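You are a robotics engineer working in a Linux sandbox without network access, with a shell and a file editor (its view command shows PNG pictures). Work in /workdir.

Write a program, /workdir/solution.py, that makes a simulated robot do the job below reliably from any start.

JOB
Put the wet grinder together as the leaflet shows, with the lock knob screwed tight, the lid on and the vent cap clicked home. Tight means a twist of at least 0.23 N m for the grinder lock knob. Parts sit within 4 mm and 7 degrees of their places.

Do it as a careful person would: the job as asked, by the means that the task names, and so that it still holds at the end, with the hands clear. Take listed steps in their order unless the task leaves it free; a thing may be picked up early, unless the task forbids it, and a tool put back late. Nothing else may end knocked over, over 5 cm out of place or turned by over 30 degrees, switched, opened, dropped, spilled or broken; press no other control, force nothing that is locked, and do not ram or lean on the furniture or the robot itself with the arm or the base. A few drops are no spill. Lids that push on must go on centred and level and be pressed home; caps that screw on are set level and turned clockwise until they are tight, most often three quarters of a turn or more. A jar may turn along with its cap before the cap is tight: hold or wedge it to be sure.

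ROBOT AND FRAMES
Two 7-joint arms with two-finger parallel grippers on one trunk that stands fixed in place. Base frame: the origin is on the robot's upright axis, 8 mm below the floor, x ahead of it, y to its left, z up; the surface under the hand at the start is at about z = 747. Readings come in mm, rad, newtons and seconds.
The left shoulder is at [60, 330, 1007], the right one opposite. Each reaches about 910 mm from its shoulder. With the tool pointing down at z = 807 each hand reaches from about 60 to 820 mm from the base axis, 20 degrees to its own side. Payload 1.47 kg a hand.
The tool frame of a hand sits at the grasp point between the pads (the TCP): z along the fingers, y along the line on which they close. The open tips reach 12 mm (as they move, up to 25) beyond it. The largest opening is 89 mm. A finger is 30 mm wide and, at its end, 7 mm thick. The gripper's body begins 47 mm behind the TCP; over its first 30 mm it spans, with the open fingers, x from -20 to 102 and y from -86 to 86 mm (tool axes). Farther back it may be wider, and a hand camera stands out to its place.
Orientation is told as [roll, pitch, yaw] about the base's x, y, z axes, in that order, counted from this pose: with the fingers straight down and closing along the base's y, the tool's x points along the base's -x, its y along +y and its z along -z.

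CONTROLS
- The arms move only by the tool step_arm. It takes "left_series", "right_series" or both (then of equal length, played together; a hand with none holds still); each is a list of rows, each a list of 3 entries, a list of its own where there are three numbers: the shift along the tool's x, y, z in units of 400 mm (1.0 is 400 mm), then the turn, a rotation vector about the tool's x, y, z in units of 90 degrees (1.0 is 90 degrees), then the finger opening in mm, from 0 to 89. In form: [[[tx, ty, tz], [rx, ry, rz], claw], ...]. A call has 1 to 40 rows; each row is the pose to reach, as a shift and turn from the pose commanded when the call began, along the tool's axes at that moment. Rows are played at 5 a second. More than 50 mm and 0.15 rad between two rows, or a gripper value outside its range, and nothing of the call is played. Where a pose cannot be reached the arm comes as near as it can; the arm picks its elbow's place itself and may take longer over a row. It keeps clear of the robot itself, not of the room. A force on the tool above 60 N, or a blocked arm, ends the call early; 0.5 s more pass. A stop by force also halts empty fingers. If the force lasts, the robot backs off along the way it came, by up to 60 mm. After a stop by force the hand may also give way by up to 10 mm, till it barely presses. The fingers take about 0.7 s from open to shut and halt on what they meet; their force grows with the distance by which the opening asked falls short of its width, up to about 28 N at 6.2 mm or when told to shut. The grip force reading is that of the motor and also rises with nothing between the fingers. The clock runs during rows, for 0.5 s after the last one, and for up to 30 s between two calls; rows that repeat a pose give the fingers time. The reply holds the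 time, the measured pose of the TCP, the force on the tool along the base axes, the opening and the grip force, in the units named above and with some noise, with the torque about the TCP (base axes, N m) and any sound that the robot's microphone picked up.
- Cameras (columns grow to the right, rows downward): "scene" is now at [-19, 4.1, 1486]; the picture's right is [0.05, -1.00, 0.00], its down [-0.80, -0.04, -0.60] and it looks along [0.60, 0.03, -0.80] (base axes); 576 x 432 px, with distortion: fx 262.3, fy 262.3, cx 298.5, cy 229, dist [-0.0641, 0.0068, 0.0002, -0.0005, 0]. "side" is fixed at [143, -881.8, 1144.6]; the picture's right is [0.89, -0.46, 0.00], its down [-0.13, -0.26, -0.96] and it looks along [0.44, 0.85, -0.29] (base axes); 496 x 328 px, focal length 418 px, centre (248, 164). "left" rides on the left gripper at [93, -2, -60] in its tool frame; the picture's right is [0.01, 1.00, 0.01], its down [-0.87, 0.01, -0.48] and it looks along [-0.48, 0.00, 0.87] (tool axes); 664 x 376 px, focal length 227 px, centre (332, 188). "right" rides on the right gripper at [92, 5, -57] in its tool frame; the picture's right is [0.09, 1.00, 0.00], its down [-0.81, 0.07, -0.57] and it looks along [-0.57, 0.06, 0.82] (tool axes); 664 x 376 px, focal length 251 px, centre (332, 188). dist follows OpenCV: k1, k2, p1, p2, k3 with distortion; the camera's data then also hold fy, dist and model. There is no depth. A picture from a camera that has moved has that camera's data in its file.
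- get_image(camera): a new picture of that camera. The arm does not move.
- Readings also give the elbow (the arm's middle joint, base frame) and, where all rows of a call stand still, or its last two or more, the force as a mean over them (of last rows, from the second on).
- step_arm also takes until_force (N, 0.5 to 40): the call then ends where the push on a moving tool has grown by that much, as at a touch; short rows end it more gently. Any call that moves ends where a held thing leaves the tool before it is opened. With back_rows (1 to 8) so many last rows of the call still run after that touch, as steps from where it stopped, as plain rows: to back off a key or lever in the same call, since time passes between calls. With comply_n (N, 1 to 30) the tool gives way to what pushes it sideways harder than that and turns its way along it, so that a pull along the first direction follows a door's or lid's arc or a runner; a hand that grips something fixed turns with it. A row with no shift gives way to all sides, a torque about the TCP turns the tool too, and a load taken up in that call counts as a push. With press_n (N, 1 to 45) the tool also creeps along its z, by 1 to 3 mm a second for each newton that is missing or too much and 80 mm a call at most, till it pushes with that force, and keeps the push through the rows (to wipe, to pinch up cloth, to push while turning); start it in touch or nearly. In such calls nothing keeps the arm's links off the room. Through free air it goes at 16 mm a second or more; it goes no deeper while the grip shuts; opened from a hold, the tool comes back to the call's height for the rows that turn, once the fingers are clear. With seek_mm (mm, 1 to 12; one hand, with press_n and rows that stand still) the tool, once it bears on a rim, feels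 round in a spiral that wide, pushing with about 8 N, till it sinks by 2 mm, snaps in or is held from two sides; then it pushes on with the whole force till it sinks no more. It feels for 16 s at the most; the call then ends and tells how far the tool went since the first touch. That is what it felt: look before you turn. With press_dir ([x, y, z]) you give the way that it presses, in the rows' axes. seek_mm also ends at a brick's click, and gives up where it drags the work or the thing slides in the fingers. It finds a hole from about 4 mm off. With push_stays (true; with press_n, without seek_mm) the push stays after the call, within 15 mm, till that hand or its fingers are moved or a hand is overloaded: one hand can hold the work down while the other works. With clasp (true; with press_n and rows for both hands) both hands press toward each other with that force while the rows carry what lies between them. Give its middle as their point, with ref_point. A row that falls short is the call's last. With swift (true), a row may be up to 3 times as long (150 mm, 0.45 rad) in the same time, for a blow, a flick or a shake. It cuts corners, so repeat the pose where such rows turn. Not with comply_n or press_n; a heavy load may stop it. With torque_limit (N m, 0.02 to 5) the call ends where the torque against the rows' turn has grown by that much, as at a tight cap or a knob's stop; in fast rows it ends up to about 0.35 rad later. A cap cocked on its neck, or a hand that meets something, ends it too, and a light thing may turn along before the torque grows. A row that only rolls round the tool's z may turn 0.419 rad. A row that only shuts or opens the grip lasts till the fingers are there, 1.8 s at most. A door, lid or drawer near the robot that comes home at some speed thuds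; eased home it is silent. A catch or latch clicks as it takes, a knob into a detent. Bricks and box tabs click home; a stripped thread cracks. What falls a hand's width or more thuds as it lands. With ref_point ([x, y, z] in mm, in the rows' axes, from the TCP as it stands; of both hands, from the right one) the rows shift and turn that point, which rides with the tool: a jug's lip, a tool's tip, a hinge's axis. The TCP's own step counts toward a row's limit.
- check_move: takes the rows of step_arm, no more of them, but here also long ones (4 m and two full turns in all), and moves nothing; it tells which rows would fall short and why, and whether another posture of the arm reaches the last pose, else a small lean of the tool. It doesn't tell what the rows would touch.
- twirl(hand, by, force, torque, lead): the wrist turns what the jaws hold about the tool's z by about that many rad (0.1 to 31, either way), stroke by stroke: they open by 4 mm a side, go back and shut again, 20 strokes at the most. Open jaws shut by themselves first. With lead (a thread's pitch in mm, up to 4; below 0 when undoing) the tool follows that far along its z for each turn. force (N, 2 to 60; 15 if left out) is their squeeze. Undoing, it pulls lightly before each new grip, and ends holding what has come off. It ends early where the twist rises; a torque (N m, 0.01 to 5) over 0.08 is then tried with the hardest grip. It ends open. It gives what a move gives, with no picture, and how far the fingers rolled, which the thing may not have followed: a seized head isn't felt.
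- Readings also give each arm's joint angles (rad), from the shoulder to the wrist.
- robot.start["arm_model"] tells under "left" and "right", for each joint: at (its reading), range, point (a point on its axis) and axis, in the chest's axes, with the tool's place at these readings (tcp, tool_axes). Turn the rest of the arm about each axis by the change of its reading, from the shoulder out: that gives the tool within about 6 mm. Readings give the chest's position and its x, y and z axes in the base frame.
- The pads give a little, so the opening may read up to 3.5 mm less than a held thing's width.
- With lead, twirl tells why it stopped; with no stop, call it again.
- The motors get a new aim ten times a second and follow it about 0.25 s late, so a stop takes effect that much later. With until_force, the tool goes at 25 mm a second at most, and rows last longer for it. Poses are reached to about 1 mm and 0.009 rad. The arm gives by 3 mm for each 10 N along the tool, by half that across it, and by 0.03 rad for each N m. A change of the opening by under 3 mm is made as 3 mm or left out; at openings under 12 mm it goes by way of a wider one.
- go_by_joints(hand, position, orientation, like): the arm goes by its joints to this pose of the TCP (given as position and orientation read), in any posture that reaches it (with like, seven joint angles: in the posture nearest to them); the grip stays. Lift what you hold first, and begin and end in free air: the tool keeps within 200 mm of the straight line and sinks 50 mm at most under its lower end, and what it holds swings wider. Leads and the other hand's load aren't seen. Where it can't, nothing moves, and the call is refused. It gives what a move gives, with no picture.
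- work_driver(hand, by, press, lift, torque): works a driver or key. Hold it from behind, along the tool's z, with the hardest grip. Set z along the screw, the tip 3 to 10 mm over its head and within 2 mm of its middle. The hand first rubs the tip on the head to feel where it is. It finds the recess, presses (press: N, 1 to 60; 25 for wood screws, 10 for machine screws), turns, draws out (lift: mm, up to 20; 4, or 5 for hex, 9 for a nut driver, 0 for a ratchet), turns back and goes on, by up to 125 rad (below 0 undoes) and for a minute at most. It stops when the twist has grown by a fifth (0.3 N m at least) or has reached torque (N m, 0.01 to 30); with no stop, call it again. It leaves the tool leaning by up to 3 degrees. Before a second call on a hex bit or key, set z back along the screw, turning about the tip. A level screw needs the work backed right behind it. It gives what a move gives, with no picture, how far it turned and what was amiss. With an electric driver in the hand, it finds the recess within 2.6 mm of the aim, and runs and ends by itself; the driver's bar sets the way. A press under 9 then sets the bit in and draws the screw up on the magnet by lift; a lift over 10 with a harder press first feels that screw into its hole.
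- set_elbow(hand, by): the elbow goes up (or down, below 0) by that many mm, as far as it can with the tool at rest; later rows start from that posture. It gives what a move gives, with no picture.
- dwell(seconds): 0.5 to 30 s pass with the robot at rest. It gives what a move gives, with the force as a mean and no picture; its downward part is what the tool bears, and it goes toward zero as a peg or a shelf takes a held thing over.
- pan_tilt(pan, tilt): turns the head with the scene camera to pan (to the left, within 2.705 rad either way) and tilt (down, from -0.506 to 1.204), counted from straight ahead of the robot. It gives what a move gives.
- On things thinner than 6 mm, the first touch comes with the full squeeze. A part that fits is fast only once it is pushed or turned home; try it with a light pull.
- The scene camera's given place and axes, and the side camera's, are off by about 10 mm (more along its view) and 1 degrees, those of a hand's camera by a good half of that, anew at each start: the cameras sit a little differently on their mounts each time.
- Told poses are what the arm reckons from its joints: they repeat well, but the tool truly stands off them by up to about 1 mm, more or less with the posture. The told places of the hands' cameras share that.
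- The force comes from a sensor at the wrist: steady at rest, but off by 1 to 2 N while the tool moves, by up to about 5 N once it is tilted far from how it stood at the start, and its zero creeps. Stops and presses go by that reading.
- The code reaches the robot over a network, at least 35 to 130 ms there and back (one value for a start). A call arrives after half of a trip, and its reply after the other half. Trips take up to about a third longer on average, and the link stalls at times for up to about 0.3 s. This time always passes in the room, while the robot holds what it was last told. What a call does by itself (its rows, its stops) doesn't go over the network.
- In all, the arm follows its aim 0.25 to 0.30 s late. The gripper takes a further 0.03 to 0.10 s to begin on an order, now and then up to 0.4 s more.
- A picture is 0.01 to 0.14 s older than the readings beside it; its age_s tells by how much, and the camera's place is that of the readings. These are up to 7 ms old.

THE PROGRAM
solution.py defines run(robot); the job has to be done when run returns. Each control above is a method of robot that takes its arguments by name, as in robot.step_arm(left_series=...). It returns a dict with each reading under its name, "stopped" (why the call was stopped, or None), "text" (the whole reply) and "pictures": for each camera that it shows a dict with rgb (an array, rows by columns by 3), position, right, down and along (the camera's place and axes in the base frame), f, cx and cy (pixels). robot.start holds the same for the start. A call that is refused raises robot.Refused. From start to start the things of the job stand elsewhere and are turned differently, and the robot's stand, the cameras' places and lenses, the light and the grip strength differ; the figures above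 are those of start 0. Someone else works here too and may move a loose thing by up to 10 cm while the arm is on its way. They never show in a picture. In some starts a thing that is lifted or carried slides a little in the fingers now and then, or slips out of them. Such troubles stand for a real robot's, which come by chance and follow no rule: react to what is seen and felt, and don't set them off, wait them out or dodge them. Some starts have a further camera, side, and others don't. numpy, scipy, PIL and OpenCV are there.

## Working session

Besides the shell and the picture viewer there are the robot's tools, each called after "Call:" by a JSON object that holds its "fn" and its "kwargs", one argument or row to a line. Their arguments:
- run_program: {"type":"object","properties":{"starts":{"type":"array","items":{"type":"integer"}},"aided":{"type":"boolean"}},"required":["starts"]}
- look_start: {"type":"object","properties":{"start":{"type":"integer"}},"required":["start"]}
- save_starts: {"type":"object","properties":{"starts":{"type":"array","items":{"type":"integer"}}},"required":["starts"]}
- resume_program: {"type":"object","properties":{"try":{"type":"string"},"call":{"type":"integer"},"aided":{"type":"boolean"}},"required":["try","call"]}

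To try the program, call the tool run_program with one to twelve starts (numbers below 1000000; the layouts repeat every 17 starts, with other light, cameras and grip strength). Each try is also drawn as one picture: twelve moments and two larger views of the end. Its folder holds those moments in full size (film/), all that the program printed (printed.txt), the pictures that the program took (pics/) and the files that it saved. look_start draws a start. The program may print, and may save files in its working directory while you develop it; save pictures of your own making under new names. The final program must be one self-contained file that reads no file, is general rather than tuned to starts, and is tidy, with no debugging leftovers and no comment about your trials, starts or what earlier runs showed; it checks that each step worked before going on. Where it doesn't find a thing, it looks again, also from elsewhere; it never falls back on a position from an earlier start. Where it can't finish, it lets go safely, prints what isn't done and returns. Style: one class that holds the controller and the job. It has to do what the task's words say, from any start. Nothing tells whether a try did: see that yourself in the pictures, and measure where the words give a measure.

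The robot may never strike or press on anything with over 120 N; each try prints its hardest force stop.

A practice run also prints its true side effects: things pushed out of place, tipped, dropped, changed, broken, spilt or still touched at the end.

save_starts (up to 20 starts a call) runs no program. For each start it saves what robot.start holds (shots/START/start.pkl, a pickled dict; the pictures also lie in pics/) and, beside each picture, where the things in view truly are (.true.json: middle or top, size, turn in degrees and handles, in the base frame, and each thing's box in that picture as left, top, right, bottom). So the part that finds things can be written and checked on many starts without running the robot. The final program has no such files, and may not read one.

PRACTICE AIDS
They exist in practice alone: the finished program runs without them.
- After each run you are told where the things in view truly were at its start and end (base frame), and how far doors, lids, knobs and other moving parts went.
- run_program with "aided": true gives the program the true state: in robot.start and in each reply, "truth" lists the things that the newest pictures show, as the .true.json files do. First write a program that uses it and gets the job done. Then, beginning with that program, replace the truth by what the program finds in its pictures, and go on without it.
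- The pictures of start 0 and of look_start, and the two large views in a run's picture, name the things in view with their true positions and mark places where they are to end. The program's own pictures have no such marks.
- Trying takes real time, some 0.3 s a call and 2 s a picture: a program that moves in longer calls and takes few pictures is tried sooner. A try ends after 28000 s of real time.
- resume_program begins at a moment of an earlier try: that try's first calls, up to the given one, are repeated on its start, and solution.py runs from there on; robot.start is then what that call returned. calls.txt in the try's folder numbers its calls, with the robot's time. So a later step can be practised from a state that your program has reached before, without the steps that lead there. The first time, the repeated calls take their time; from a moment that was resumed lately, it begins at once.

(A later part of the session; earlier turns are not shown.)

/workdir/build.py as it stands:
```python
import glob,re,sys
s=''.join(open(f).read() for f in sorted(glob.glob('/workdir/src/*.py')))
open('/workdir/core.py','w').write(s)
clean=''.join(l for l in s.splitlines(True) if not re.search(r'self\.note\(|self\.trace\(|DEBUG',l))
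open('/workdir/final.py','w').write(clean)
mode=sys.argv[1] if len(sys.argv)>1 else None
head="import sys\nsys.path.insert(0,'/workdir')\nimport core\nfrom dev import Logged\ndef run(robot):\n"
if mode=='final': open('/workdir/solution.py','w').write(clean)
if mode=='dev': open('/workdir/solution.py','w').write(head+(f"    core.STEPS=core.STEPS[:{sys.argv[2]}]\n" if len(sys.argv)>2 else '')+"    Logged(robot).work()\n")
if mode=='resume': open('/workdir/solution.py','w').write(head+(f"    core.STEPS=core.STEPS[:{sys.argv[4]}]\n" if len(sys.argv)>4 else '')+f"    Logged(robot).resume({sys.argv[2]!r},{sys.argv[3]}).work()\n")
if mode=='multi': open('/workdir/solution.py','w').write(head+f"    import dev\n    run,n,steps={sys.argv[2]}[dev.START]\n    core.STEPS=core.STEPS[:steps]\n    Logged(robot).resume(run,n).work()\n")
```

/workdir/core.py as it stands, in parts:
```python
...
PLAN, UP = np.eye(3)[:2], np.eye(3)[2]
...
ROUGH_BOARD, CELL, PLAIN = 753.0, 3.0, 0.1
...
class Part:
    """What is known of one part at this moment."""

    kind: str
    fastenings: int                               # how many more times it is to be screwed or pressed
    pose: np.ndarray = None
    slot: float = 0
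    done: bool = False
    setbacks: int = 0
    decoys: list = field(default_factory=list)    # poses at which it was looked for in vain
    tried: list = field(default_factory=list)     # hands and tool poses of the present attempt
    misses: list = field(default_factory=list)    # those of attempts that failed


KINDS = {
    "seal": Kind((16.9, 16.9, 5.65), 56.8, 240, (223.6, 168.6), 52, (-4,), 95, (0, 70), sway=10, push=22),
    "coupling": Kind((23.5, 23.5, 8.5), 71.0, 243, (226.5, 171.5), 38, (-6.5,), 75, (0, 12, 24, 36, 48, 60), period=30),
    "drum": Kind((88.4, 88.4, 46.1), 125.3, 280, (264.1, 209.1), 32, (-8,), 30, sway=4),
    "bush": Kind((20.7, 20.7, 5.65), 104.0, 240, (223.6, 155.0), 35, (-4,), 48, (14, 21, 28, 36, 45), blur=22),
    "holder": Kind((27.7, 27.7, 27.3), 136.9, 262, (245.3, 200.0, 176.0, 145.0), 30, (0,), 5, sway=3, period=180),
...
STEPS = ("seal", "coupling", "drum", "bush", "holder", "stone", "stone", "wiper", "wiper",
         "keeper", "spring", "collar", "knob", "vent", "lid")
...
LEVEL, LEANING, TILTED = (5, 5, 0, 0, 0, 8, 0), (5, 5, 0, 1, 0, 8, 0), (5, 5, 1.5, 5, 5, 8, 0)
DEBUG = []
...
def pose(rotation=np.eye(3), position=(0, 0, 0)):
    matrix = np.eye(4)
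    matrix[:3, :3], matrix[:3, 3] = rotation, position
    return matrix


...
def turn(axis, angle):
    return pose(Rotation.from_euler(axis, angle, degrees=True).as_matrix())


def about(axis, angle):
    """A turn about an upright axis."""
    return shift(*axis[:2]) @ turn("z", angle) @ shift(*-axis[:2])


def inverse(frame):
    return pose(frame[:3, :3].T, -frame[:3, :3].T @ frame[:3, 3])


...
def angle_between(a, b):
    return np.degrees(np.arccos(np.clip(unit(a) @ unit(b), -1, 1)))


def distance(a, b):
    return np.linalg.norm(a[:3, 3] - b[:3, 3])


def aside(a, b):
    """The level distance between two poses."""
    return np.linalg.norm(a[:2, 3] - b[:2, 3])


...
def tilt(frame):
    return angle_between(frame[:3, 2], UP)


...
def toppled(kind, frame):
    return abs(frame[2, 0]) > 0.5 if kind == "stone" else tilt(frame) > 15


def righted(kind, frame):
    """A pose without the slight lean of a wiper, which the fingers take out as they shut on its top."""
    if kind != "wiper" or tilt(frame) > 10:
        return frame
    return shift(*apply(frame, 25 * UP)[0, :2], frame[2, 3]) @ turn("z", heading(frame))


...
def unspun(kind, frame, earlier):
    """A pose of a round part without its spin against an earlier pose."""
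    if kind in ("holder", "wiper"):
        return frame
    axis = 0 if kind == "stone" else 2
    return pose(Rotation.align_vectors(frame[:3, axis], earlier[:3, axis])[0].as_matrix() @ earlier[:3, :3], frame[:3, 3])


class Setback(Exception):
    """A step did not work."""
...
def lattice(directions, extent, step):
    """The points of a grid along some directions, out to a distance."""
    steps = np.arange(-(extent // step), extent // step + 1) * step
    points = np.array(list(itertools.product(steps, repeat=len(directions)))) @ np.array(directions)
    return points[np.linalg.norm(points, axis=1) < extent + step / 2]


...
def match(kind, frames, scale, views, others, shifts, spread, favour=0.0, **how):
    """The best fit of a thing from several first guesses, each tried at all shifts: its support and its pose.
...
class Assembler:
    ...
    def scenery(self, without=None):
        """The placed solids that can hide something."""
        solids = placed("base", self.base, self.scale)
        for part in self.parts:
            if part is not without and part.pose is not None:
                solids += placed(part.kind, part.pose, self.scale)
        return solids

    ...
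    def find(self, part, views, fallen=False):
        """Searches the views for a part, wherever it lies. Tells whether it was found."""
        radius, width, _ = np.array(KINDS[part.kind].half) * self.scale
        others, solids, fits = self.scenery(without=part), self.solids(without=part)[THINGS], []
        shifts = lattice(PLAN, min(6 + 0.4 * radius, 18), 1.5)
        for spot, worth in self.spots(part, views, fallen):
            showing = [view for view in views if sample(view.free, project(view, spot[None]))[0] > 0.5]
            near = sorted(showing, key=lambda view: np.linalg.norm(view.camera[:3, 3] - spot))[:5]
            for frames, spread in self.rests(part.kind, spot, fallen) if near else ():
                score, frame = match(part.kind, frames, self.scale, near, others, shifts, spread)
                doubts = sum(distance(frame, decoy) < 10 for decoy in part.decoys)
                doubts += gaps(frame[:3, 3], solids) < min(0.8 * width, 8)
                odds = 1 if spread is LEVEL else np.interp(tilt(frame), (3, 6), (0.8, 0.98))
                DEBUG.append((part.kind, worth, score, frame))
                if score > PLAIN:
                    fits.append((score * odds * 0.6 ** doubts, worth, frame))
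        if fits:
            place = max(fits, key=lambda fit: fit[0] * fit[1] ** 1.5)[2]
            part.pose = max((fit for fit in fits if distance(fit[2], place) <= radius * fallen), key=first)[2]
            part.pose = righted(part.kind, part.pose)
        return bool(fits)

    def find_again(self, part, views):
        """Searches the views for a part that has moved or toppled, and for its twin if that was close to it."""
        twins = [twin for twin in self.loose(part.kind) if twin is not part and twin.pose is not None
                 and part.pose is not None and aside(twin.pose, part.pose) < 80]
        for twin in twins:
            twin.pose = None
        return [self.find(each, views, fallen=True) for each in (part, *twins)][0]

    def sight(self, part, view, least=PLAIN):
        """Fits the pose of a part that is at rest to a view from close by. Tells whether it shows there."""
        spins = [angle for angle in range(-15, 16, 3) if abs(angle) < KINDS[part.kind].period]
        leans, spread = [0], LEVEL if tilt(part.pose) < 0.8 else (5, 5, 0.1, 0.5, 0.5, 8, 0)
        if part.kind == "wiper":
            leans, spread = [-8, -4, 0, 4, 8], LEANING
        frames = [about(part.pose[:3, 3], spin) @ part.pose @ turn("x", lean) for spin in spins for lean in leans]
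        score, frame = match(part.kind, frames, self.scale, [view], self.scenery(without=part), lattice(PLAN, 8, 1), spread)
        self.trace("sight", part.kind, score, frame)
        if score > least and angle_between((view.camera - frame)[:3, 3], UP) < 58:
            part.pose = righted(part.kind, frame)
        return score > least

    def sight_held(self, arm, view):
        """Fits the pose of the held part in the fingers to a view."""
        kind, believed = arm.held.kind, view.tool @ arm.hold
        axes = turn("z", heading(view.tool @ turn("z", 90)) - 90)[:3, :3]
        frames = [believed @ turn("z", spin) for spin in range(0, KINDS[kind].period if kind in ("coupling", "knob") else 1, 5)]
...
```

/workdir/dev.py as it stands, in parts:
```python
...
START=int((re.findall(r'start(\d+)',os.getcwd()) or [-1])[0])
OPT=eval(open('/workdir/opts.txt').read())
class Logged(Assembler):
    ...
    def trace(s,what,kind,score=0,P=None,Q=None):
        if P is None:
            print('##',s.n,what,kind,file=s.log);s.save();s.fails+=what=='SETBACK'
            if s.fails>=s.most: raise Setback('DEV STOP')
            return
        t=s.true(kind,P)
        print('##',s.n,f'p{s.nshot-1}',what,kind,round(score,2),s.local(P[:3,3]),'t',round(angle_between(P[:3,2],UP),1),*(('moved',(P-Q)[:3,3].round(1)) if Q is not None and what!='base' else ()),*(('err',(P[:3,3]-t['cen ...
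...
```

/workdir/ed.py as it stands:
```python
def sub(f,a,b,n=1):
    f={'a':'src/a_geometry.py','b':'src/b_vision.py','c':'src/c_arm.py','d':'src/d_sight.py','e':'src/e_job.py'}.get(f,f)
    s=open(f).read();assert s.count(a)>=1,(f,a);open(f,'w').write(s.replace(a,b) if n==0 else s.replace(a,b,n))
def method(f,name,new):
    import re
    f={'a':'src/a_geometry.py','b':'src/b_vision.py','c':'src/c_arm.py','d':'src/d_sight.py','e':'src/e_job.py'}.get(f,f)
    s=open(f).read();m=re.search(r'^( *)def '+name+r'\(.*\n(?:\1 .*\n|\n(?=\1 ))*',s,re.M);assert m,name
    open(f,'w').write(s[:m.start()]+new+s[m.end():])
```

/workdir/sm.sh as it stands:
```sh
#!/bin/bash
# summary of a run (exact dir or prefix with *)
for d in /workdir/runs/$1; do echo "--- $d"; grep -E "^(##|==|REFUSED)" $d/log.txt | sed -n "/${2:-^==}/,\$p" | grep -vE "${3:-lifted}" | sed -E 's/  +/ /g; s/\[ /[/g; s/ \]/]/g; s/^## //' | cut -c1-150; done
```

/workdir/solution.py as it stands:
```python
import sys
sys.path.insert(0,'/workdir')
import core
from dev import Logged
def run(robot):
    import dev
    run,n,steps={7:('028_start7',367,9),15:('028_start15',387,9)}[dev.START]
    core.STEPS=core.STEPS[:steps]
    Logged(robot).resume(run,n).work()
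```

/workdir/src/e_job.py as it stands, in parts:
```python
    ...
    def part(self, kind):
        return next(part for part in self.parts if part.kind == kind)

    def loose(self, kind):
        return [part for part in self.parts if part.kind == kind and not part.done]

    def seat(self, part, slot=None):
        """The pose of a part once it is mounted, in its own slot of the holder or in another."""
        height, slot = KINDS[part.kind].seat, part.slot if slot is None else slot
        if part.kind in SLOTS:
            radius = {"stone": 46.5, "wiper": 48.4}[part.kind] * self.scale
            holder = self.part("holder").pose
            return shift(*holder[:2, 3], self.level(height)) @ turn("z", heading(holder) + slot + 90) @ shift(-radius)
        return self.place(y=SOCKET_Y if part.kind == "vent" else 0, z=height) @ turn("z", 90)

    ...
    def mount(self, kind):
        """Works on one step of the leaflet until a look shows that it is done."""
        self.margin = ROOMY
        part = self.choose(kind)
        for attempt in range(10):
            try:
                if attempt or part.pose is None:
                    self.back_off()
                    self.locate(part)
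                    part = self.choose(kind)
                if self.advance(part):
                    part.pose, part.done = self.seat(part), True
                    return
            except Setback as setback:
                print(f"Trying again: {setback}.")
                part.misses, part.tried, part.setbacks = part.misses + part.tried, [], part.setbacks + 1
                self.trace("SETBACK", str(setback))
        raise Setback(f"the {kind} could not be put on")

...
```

View /workdir/v/a.png

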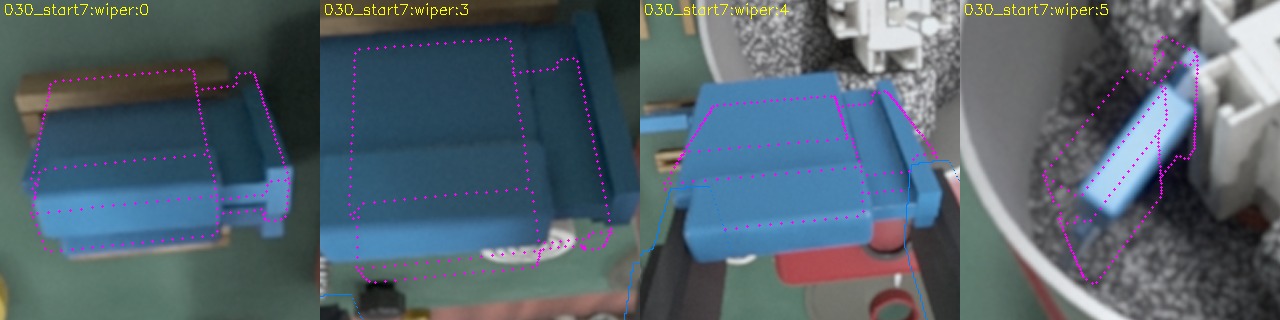

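```bash
cd /workdir && python - <<'E'
from ed import *
sub('a','''    misses: list = field(default_factory=list)    # those of attempts that failed
''','''    misses: list = field(default_factory=list)    # those of attempts that failed

    @property
    def plain(self):
        """The least score of a fit that is believed. A wiper fits fairly well in wrong poses, too."""
        return PLAIN + (self.kind == "wiper") * max(0, 0.11 - 0.02 * self.setbacks)
''')
method('d','sight','''    def sight(self, part, view, least=PLAIN):
        """Fits the pose of a part that is at rest to a view from close by. Tells whether it shows there.

        The pose is left as it is where one view can't settle it: from low down, and for a toppled wiper.
        """
        spins = [angle for angle in range(-15, 16, 3) if abs(angle) < KINDS[part.kind].period]
        leans, spread = [0], LEVEL if tilt(part.pose) < 0.8 else (5, 5, 0.1, 0.5, 0.5, 8, 0)
        vague = part.kind == "wiper" and toppled(part.kind, part.pose)
        if part.kind == "wiper" and not vague:
            leans, spread, least = [-8, -4, 0, 4, 8], LEANING, part.plain
        frames = [about(part.pose[:3, 3], spin) @ part.pose @ turn("x", lean) for spin in spins for lean in leans]
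        score, frame = match(part.kind, frames, self.scale, [view], self.scenery(without=part), lattice(PLAN, 8, 1), spread)
        self.trace("sight", part.kind, score, frame)
        if score > least and angle_between((view.camera - frame)[:3, 3], UP) < 58 and not vague:
            part.pose = righted(part.kind, frame)
        return score > least
''')
sub('d','''        if score > PLAIN:
            arm.hold = inverse(view.tool) @ unspun(kind, frame, believed)
''','''        if score > arm.held.plain:
            arm.hold = inverse(view.tool) @ unspun(kind, frame, believed)
        elif arm.held.plain > PLAIN:
            raise Setback(f"the {kind} sits askew in the fingers")
''')
sub('d','''                DEBUG.append((part.kind, worth, score, frame))
                if score > PLAIN:
''','''                DEBUG.append((part.kind, worth, score, frame))
                if score > part.plain and all(distance(frame, twin.pose) > 10 for twin in self.twins(part)):
''')
sub('d','''        twins = [twin for twin in self.loose(part.kind) if twin is not part and twin.pose is not None
                 and part.pose is not None and aside(twin.pose, part.pose) < 80]
''','''        twins = [twin for twin in self.twins(part) if part.pose is not None and aside(twin.pose, part.pose) < 80]
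''')
sub('e','''    def seat(self, part, slot=None):''','''    def twins(self, part):
        return [twin for twin in self.loose(part.kind) if twin is not part and twin.pose is not None]

    def seat(self, part, slot=None):''')
E
python build.py
```

```text
(no output)
```

Call:
{"fn": "resume_program", "kwargs": {
  "try": "028_start7",
  "call": 367,
  "aided": true
}}

```text
start 7: the program ran to its end; ended at 717 s after 79 calls; force stops 0; side effects: none; picture: runs/031_start7/film.png
truly, at the start (base frame, mm): blue shaft seal middle [526.0, 200.0, 761.0], turned 13.0 degrees; black drive coupling middle [479.0, 282.0, 759.0], turned -66.0 degrees; steel grinder drum middle [727.0, 158.0, 804.0], turned 74.0 degrees; red thrust bush middle [389.0, 224.0, 761.0], turned 124.0 degrees; white stone holder middle [511.0, 73.0, 784.0], turned 84.0 degrees; roller stone middle [463.0, 6.0, 788.0], turned -11.0 degrees; blue batter wiper middle [432.0, -182.0, 789.0], turned 169.0 degrees; roller stone middle [441.0, -103.0, 788.0], turned 169.0 degrees; blue batter wiper middle [423.0, -216.0, 789.0], turned 160.0 degrees; yellow keeper disc middle [316.0, -243.0, 761.0], turned 107.0 degrees; pressure spring middle [303.0, -342.0, 766.0], turned 54.0 degrees; brass spring collar middle [302.0, -507.0, 761.0], turned 108.0 degrees; clear grinder lid middle [565.0, -457.0, 778.0], turned -171.0 degrees; grinder lock knob middle [312.0, -409.0, 768.0], turned 93.0 degrees; white vent cap middle [427.0, -335.0, 763.0], turned -60.0 degrees; green work board middle [517.0, -149.0, 756.0], turned -101.0 degrees
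truly, at the end (base frame, mm): steel grinder drum middle [607.0, -127.0, 888.0], turned 109.0 degrees; white stone holder middle [608.0, -126.0, 899.0], turned 78.0 degrees; roller stone middle [597.0, -174.0, 892.0], turned -12.0 degrees; blue batter wiper middle [658.0, -136.0, 895.0], turned -12.0 degrees; roller stone middle [619.0, -79.0, 891.0], turned 167.0 degrees; blue batter wiper middle [558.0, -116.0, 895.0], turned 168.0 degrees; yellow keeper disc middle [316.0, -244.0, 761.0], turned 107.0 degrees; pressure spring middle [303.0, -342.0, 766.0], turned 54.0 degrees; brass spring collar middle [302.0, -507.0, 761.0], turned 108.0 degrees; clear grinder lid middle [565.0, -457.0, 778.0], turned -171.0 degrees; grinder lock knob middle [312.0, -409.0, 768.0], turned 93.0 degrees; white vent cap middle [427.0, -335.0, 763.0], turned -60.0 degrees; green checked napkin middle [458.0, -753.0, 761.0], its own corners [[561.0, -799.0, 744.0], [560.0, -697.0, 744.0], [371.0, -726.0, 744.0], [453.0, -870.0, 747.0]], 29% lying open
The grinder is put together.
```

```bash
cd /workdir && ./sm.sh 031_start7 | cut -c1-130; python - <<'E'
from ed import *
sub('e','''        except Setback as setback:
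            print(f"Stopped because {setback}. Not done: {', '.join(steps)}.")
''','''        except Exception as trouble:
            if not isinstance(trouble, Setback): DEBUG.append(print(__import__("traceback").format_exc()))
            print(f"Stopped: {trouble}. Not done: {', '.join(steps)}.")
''')
sub('dev.py','    most=3\n',"    most=OPT.get('most',3)\n")
open('opts.txt','w').write("dict(noscrew=1,most=5,drop=set(STEPS))")
sub('e','''                print(f"Trying again: {setback}.")''','''                if "dev drop" in str(setback): self.trace("SETBACK", str(setback)); continue
                print(f"Trying again: {setback}.")''')
E
python build.py dev
```

```text
--- /workdir/runs/031_start7
== 367 wiper sim 612.9 real 0 calls 0
371 p0 sight wiper 0.36 [-153.1 -104.3 28.9] t 29.4 err [0.3 1.6 0.5] tilt 30 yaw -13.4 169.0
374 p1 sight wiper 0.39 [-152.1 -99.1 28.9] t 29.3 err [2.4 6.7 0.5] tilt 30 yaw -11.5 169.0
383 p2 held wiper 0.3 [-49.2 -31.9 246.6] t 0.2 moved [0.2 0.8 -1.2] err [0.6 -0.4 0.7] tilt 1 yaw -11.2 169.0
383 p2 base base 0.5 [-0.5 -0.4 0.] t 0.0 dyaw 0.0
383 p2 sight holder 0.37 [0.2 0.2 136.9] t 0.0 err [0.7 -0.8 -0.8] tilt 1 yaw 77.9 78.0
385 wiper hover [-48.1 0.8 219.2] err [1. -0.1 0.8] tilt 1 yaw 168.0
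388 wiper lowered True 36.0/36 r az 78 lean 16 roll -0 [-48. 0.5 167.2] err [-0. 0.5 0.1] tilt 1 yaw 168.0
396 p3 base base 0.56 [-0.1 -0.1 -0.] t 0.0 dyaw 0.1
396 p3 seated wiper 0.4 [-48.2 0.8 133.5] t 0.0 moved [-0. 0. 0.9] err [-0.2 -0.3 0.6] tilt 2 yaw -11.2 168.0
== 396 wiper sim 649.8 real 61 calls 57
401 p4 sight wiper 0.56 [-151.8 -80.9 31.5] t 6.4 err [2. -0.3 -0.8] tilt 7 yaw -11.1 169.0
404 p5 sight wiper 0.49 [-151.1 -80.7 31.5] t 6.2 err [2.7 -0.2 -0.8] tilt 7 yaw -11.1 169.0
414 p6 held wiper 0.36 [49.1 -1.2 247.6] t 0.1 moved [0.5 -0.1 0.1] err [-1.2 0.5 -1.3] tilt 1 yaw 168.3 -12.0
414 p6 base base 0.63 [0.9 0.9 -0.] t 0.0 dyaw 0.0
414 p6 sight holder 0.37 [0.1 0.3 136.9] t 0.0 err [0.7 -0.1 0.2] tilt 0 yaw 78.1 78.0
416 wiper hover [48.2 0. 219.2] err [-0.7 -0.3 -1.2] tilt 1 yaw -12.0
435 wiper lowered True 7.2/0 r az -12 lean 5 roll 0 [47.2 -0.5 138.7] err [-0.9 0.4 -0.9] tilt 2 yaw -12.0
444 p7 base base 0.55 [-0.1 -1.1 -0.] t 0.0 dyaw -0.0
444 p7 seated wiper 0.4 [48.5 -0.2 135.3] t 0.1 moved [0. 0. 2.8] err [0.2 -1.7 2.5] tilt 2 yaw 167.0 -12.0
```

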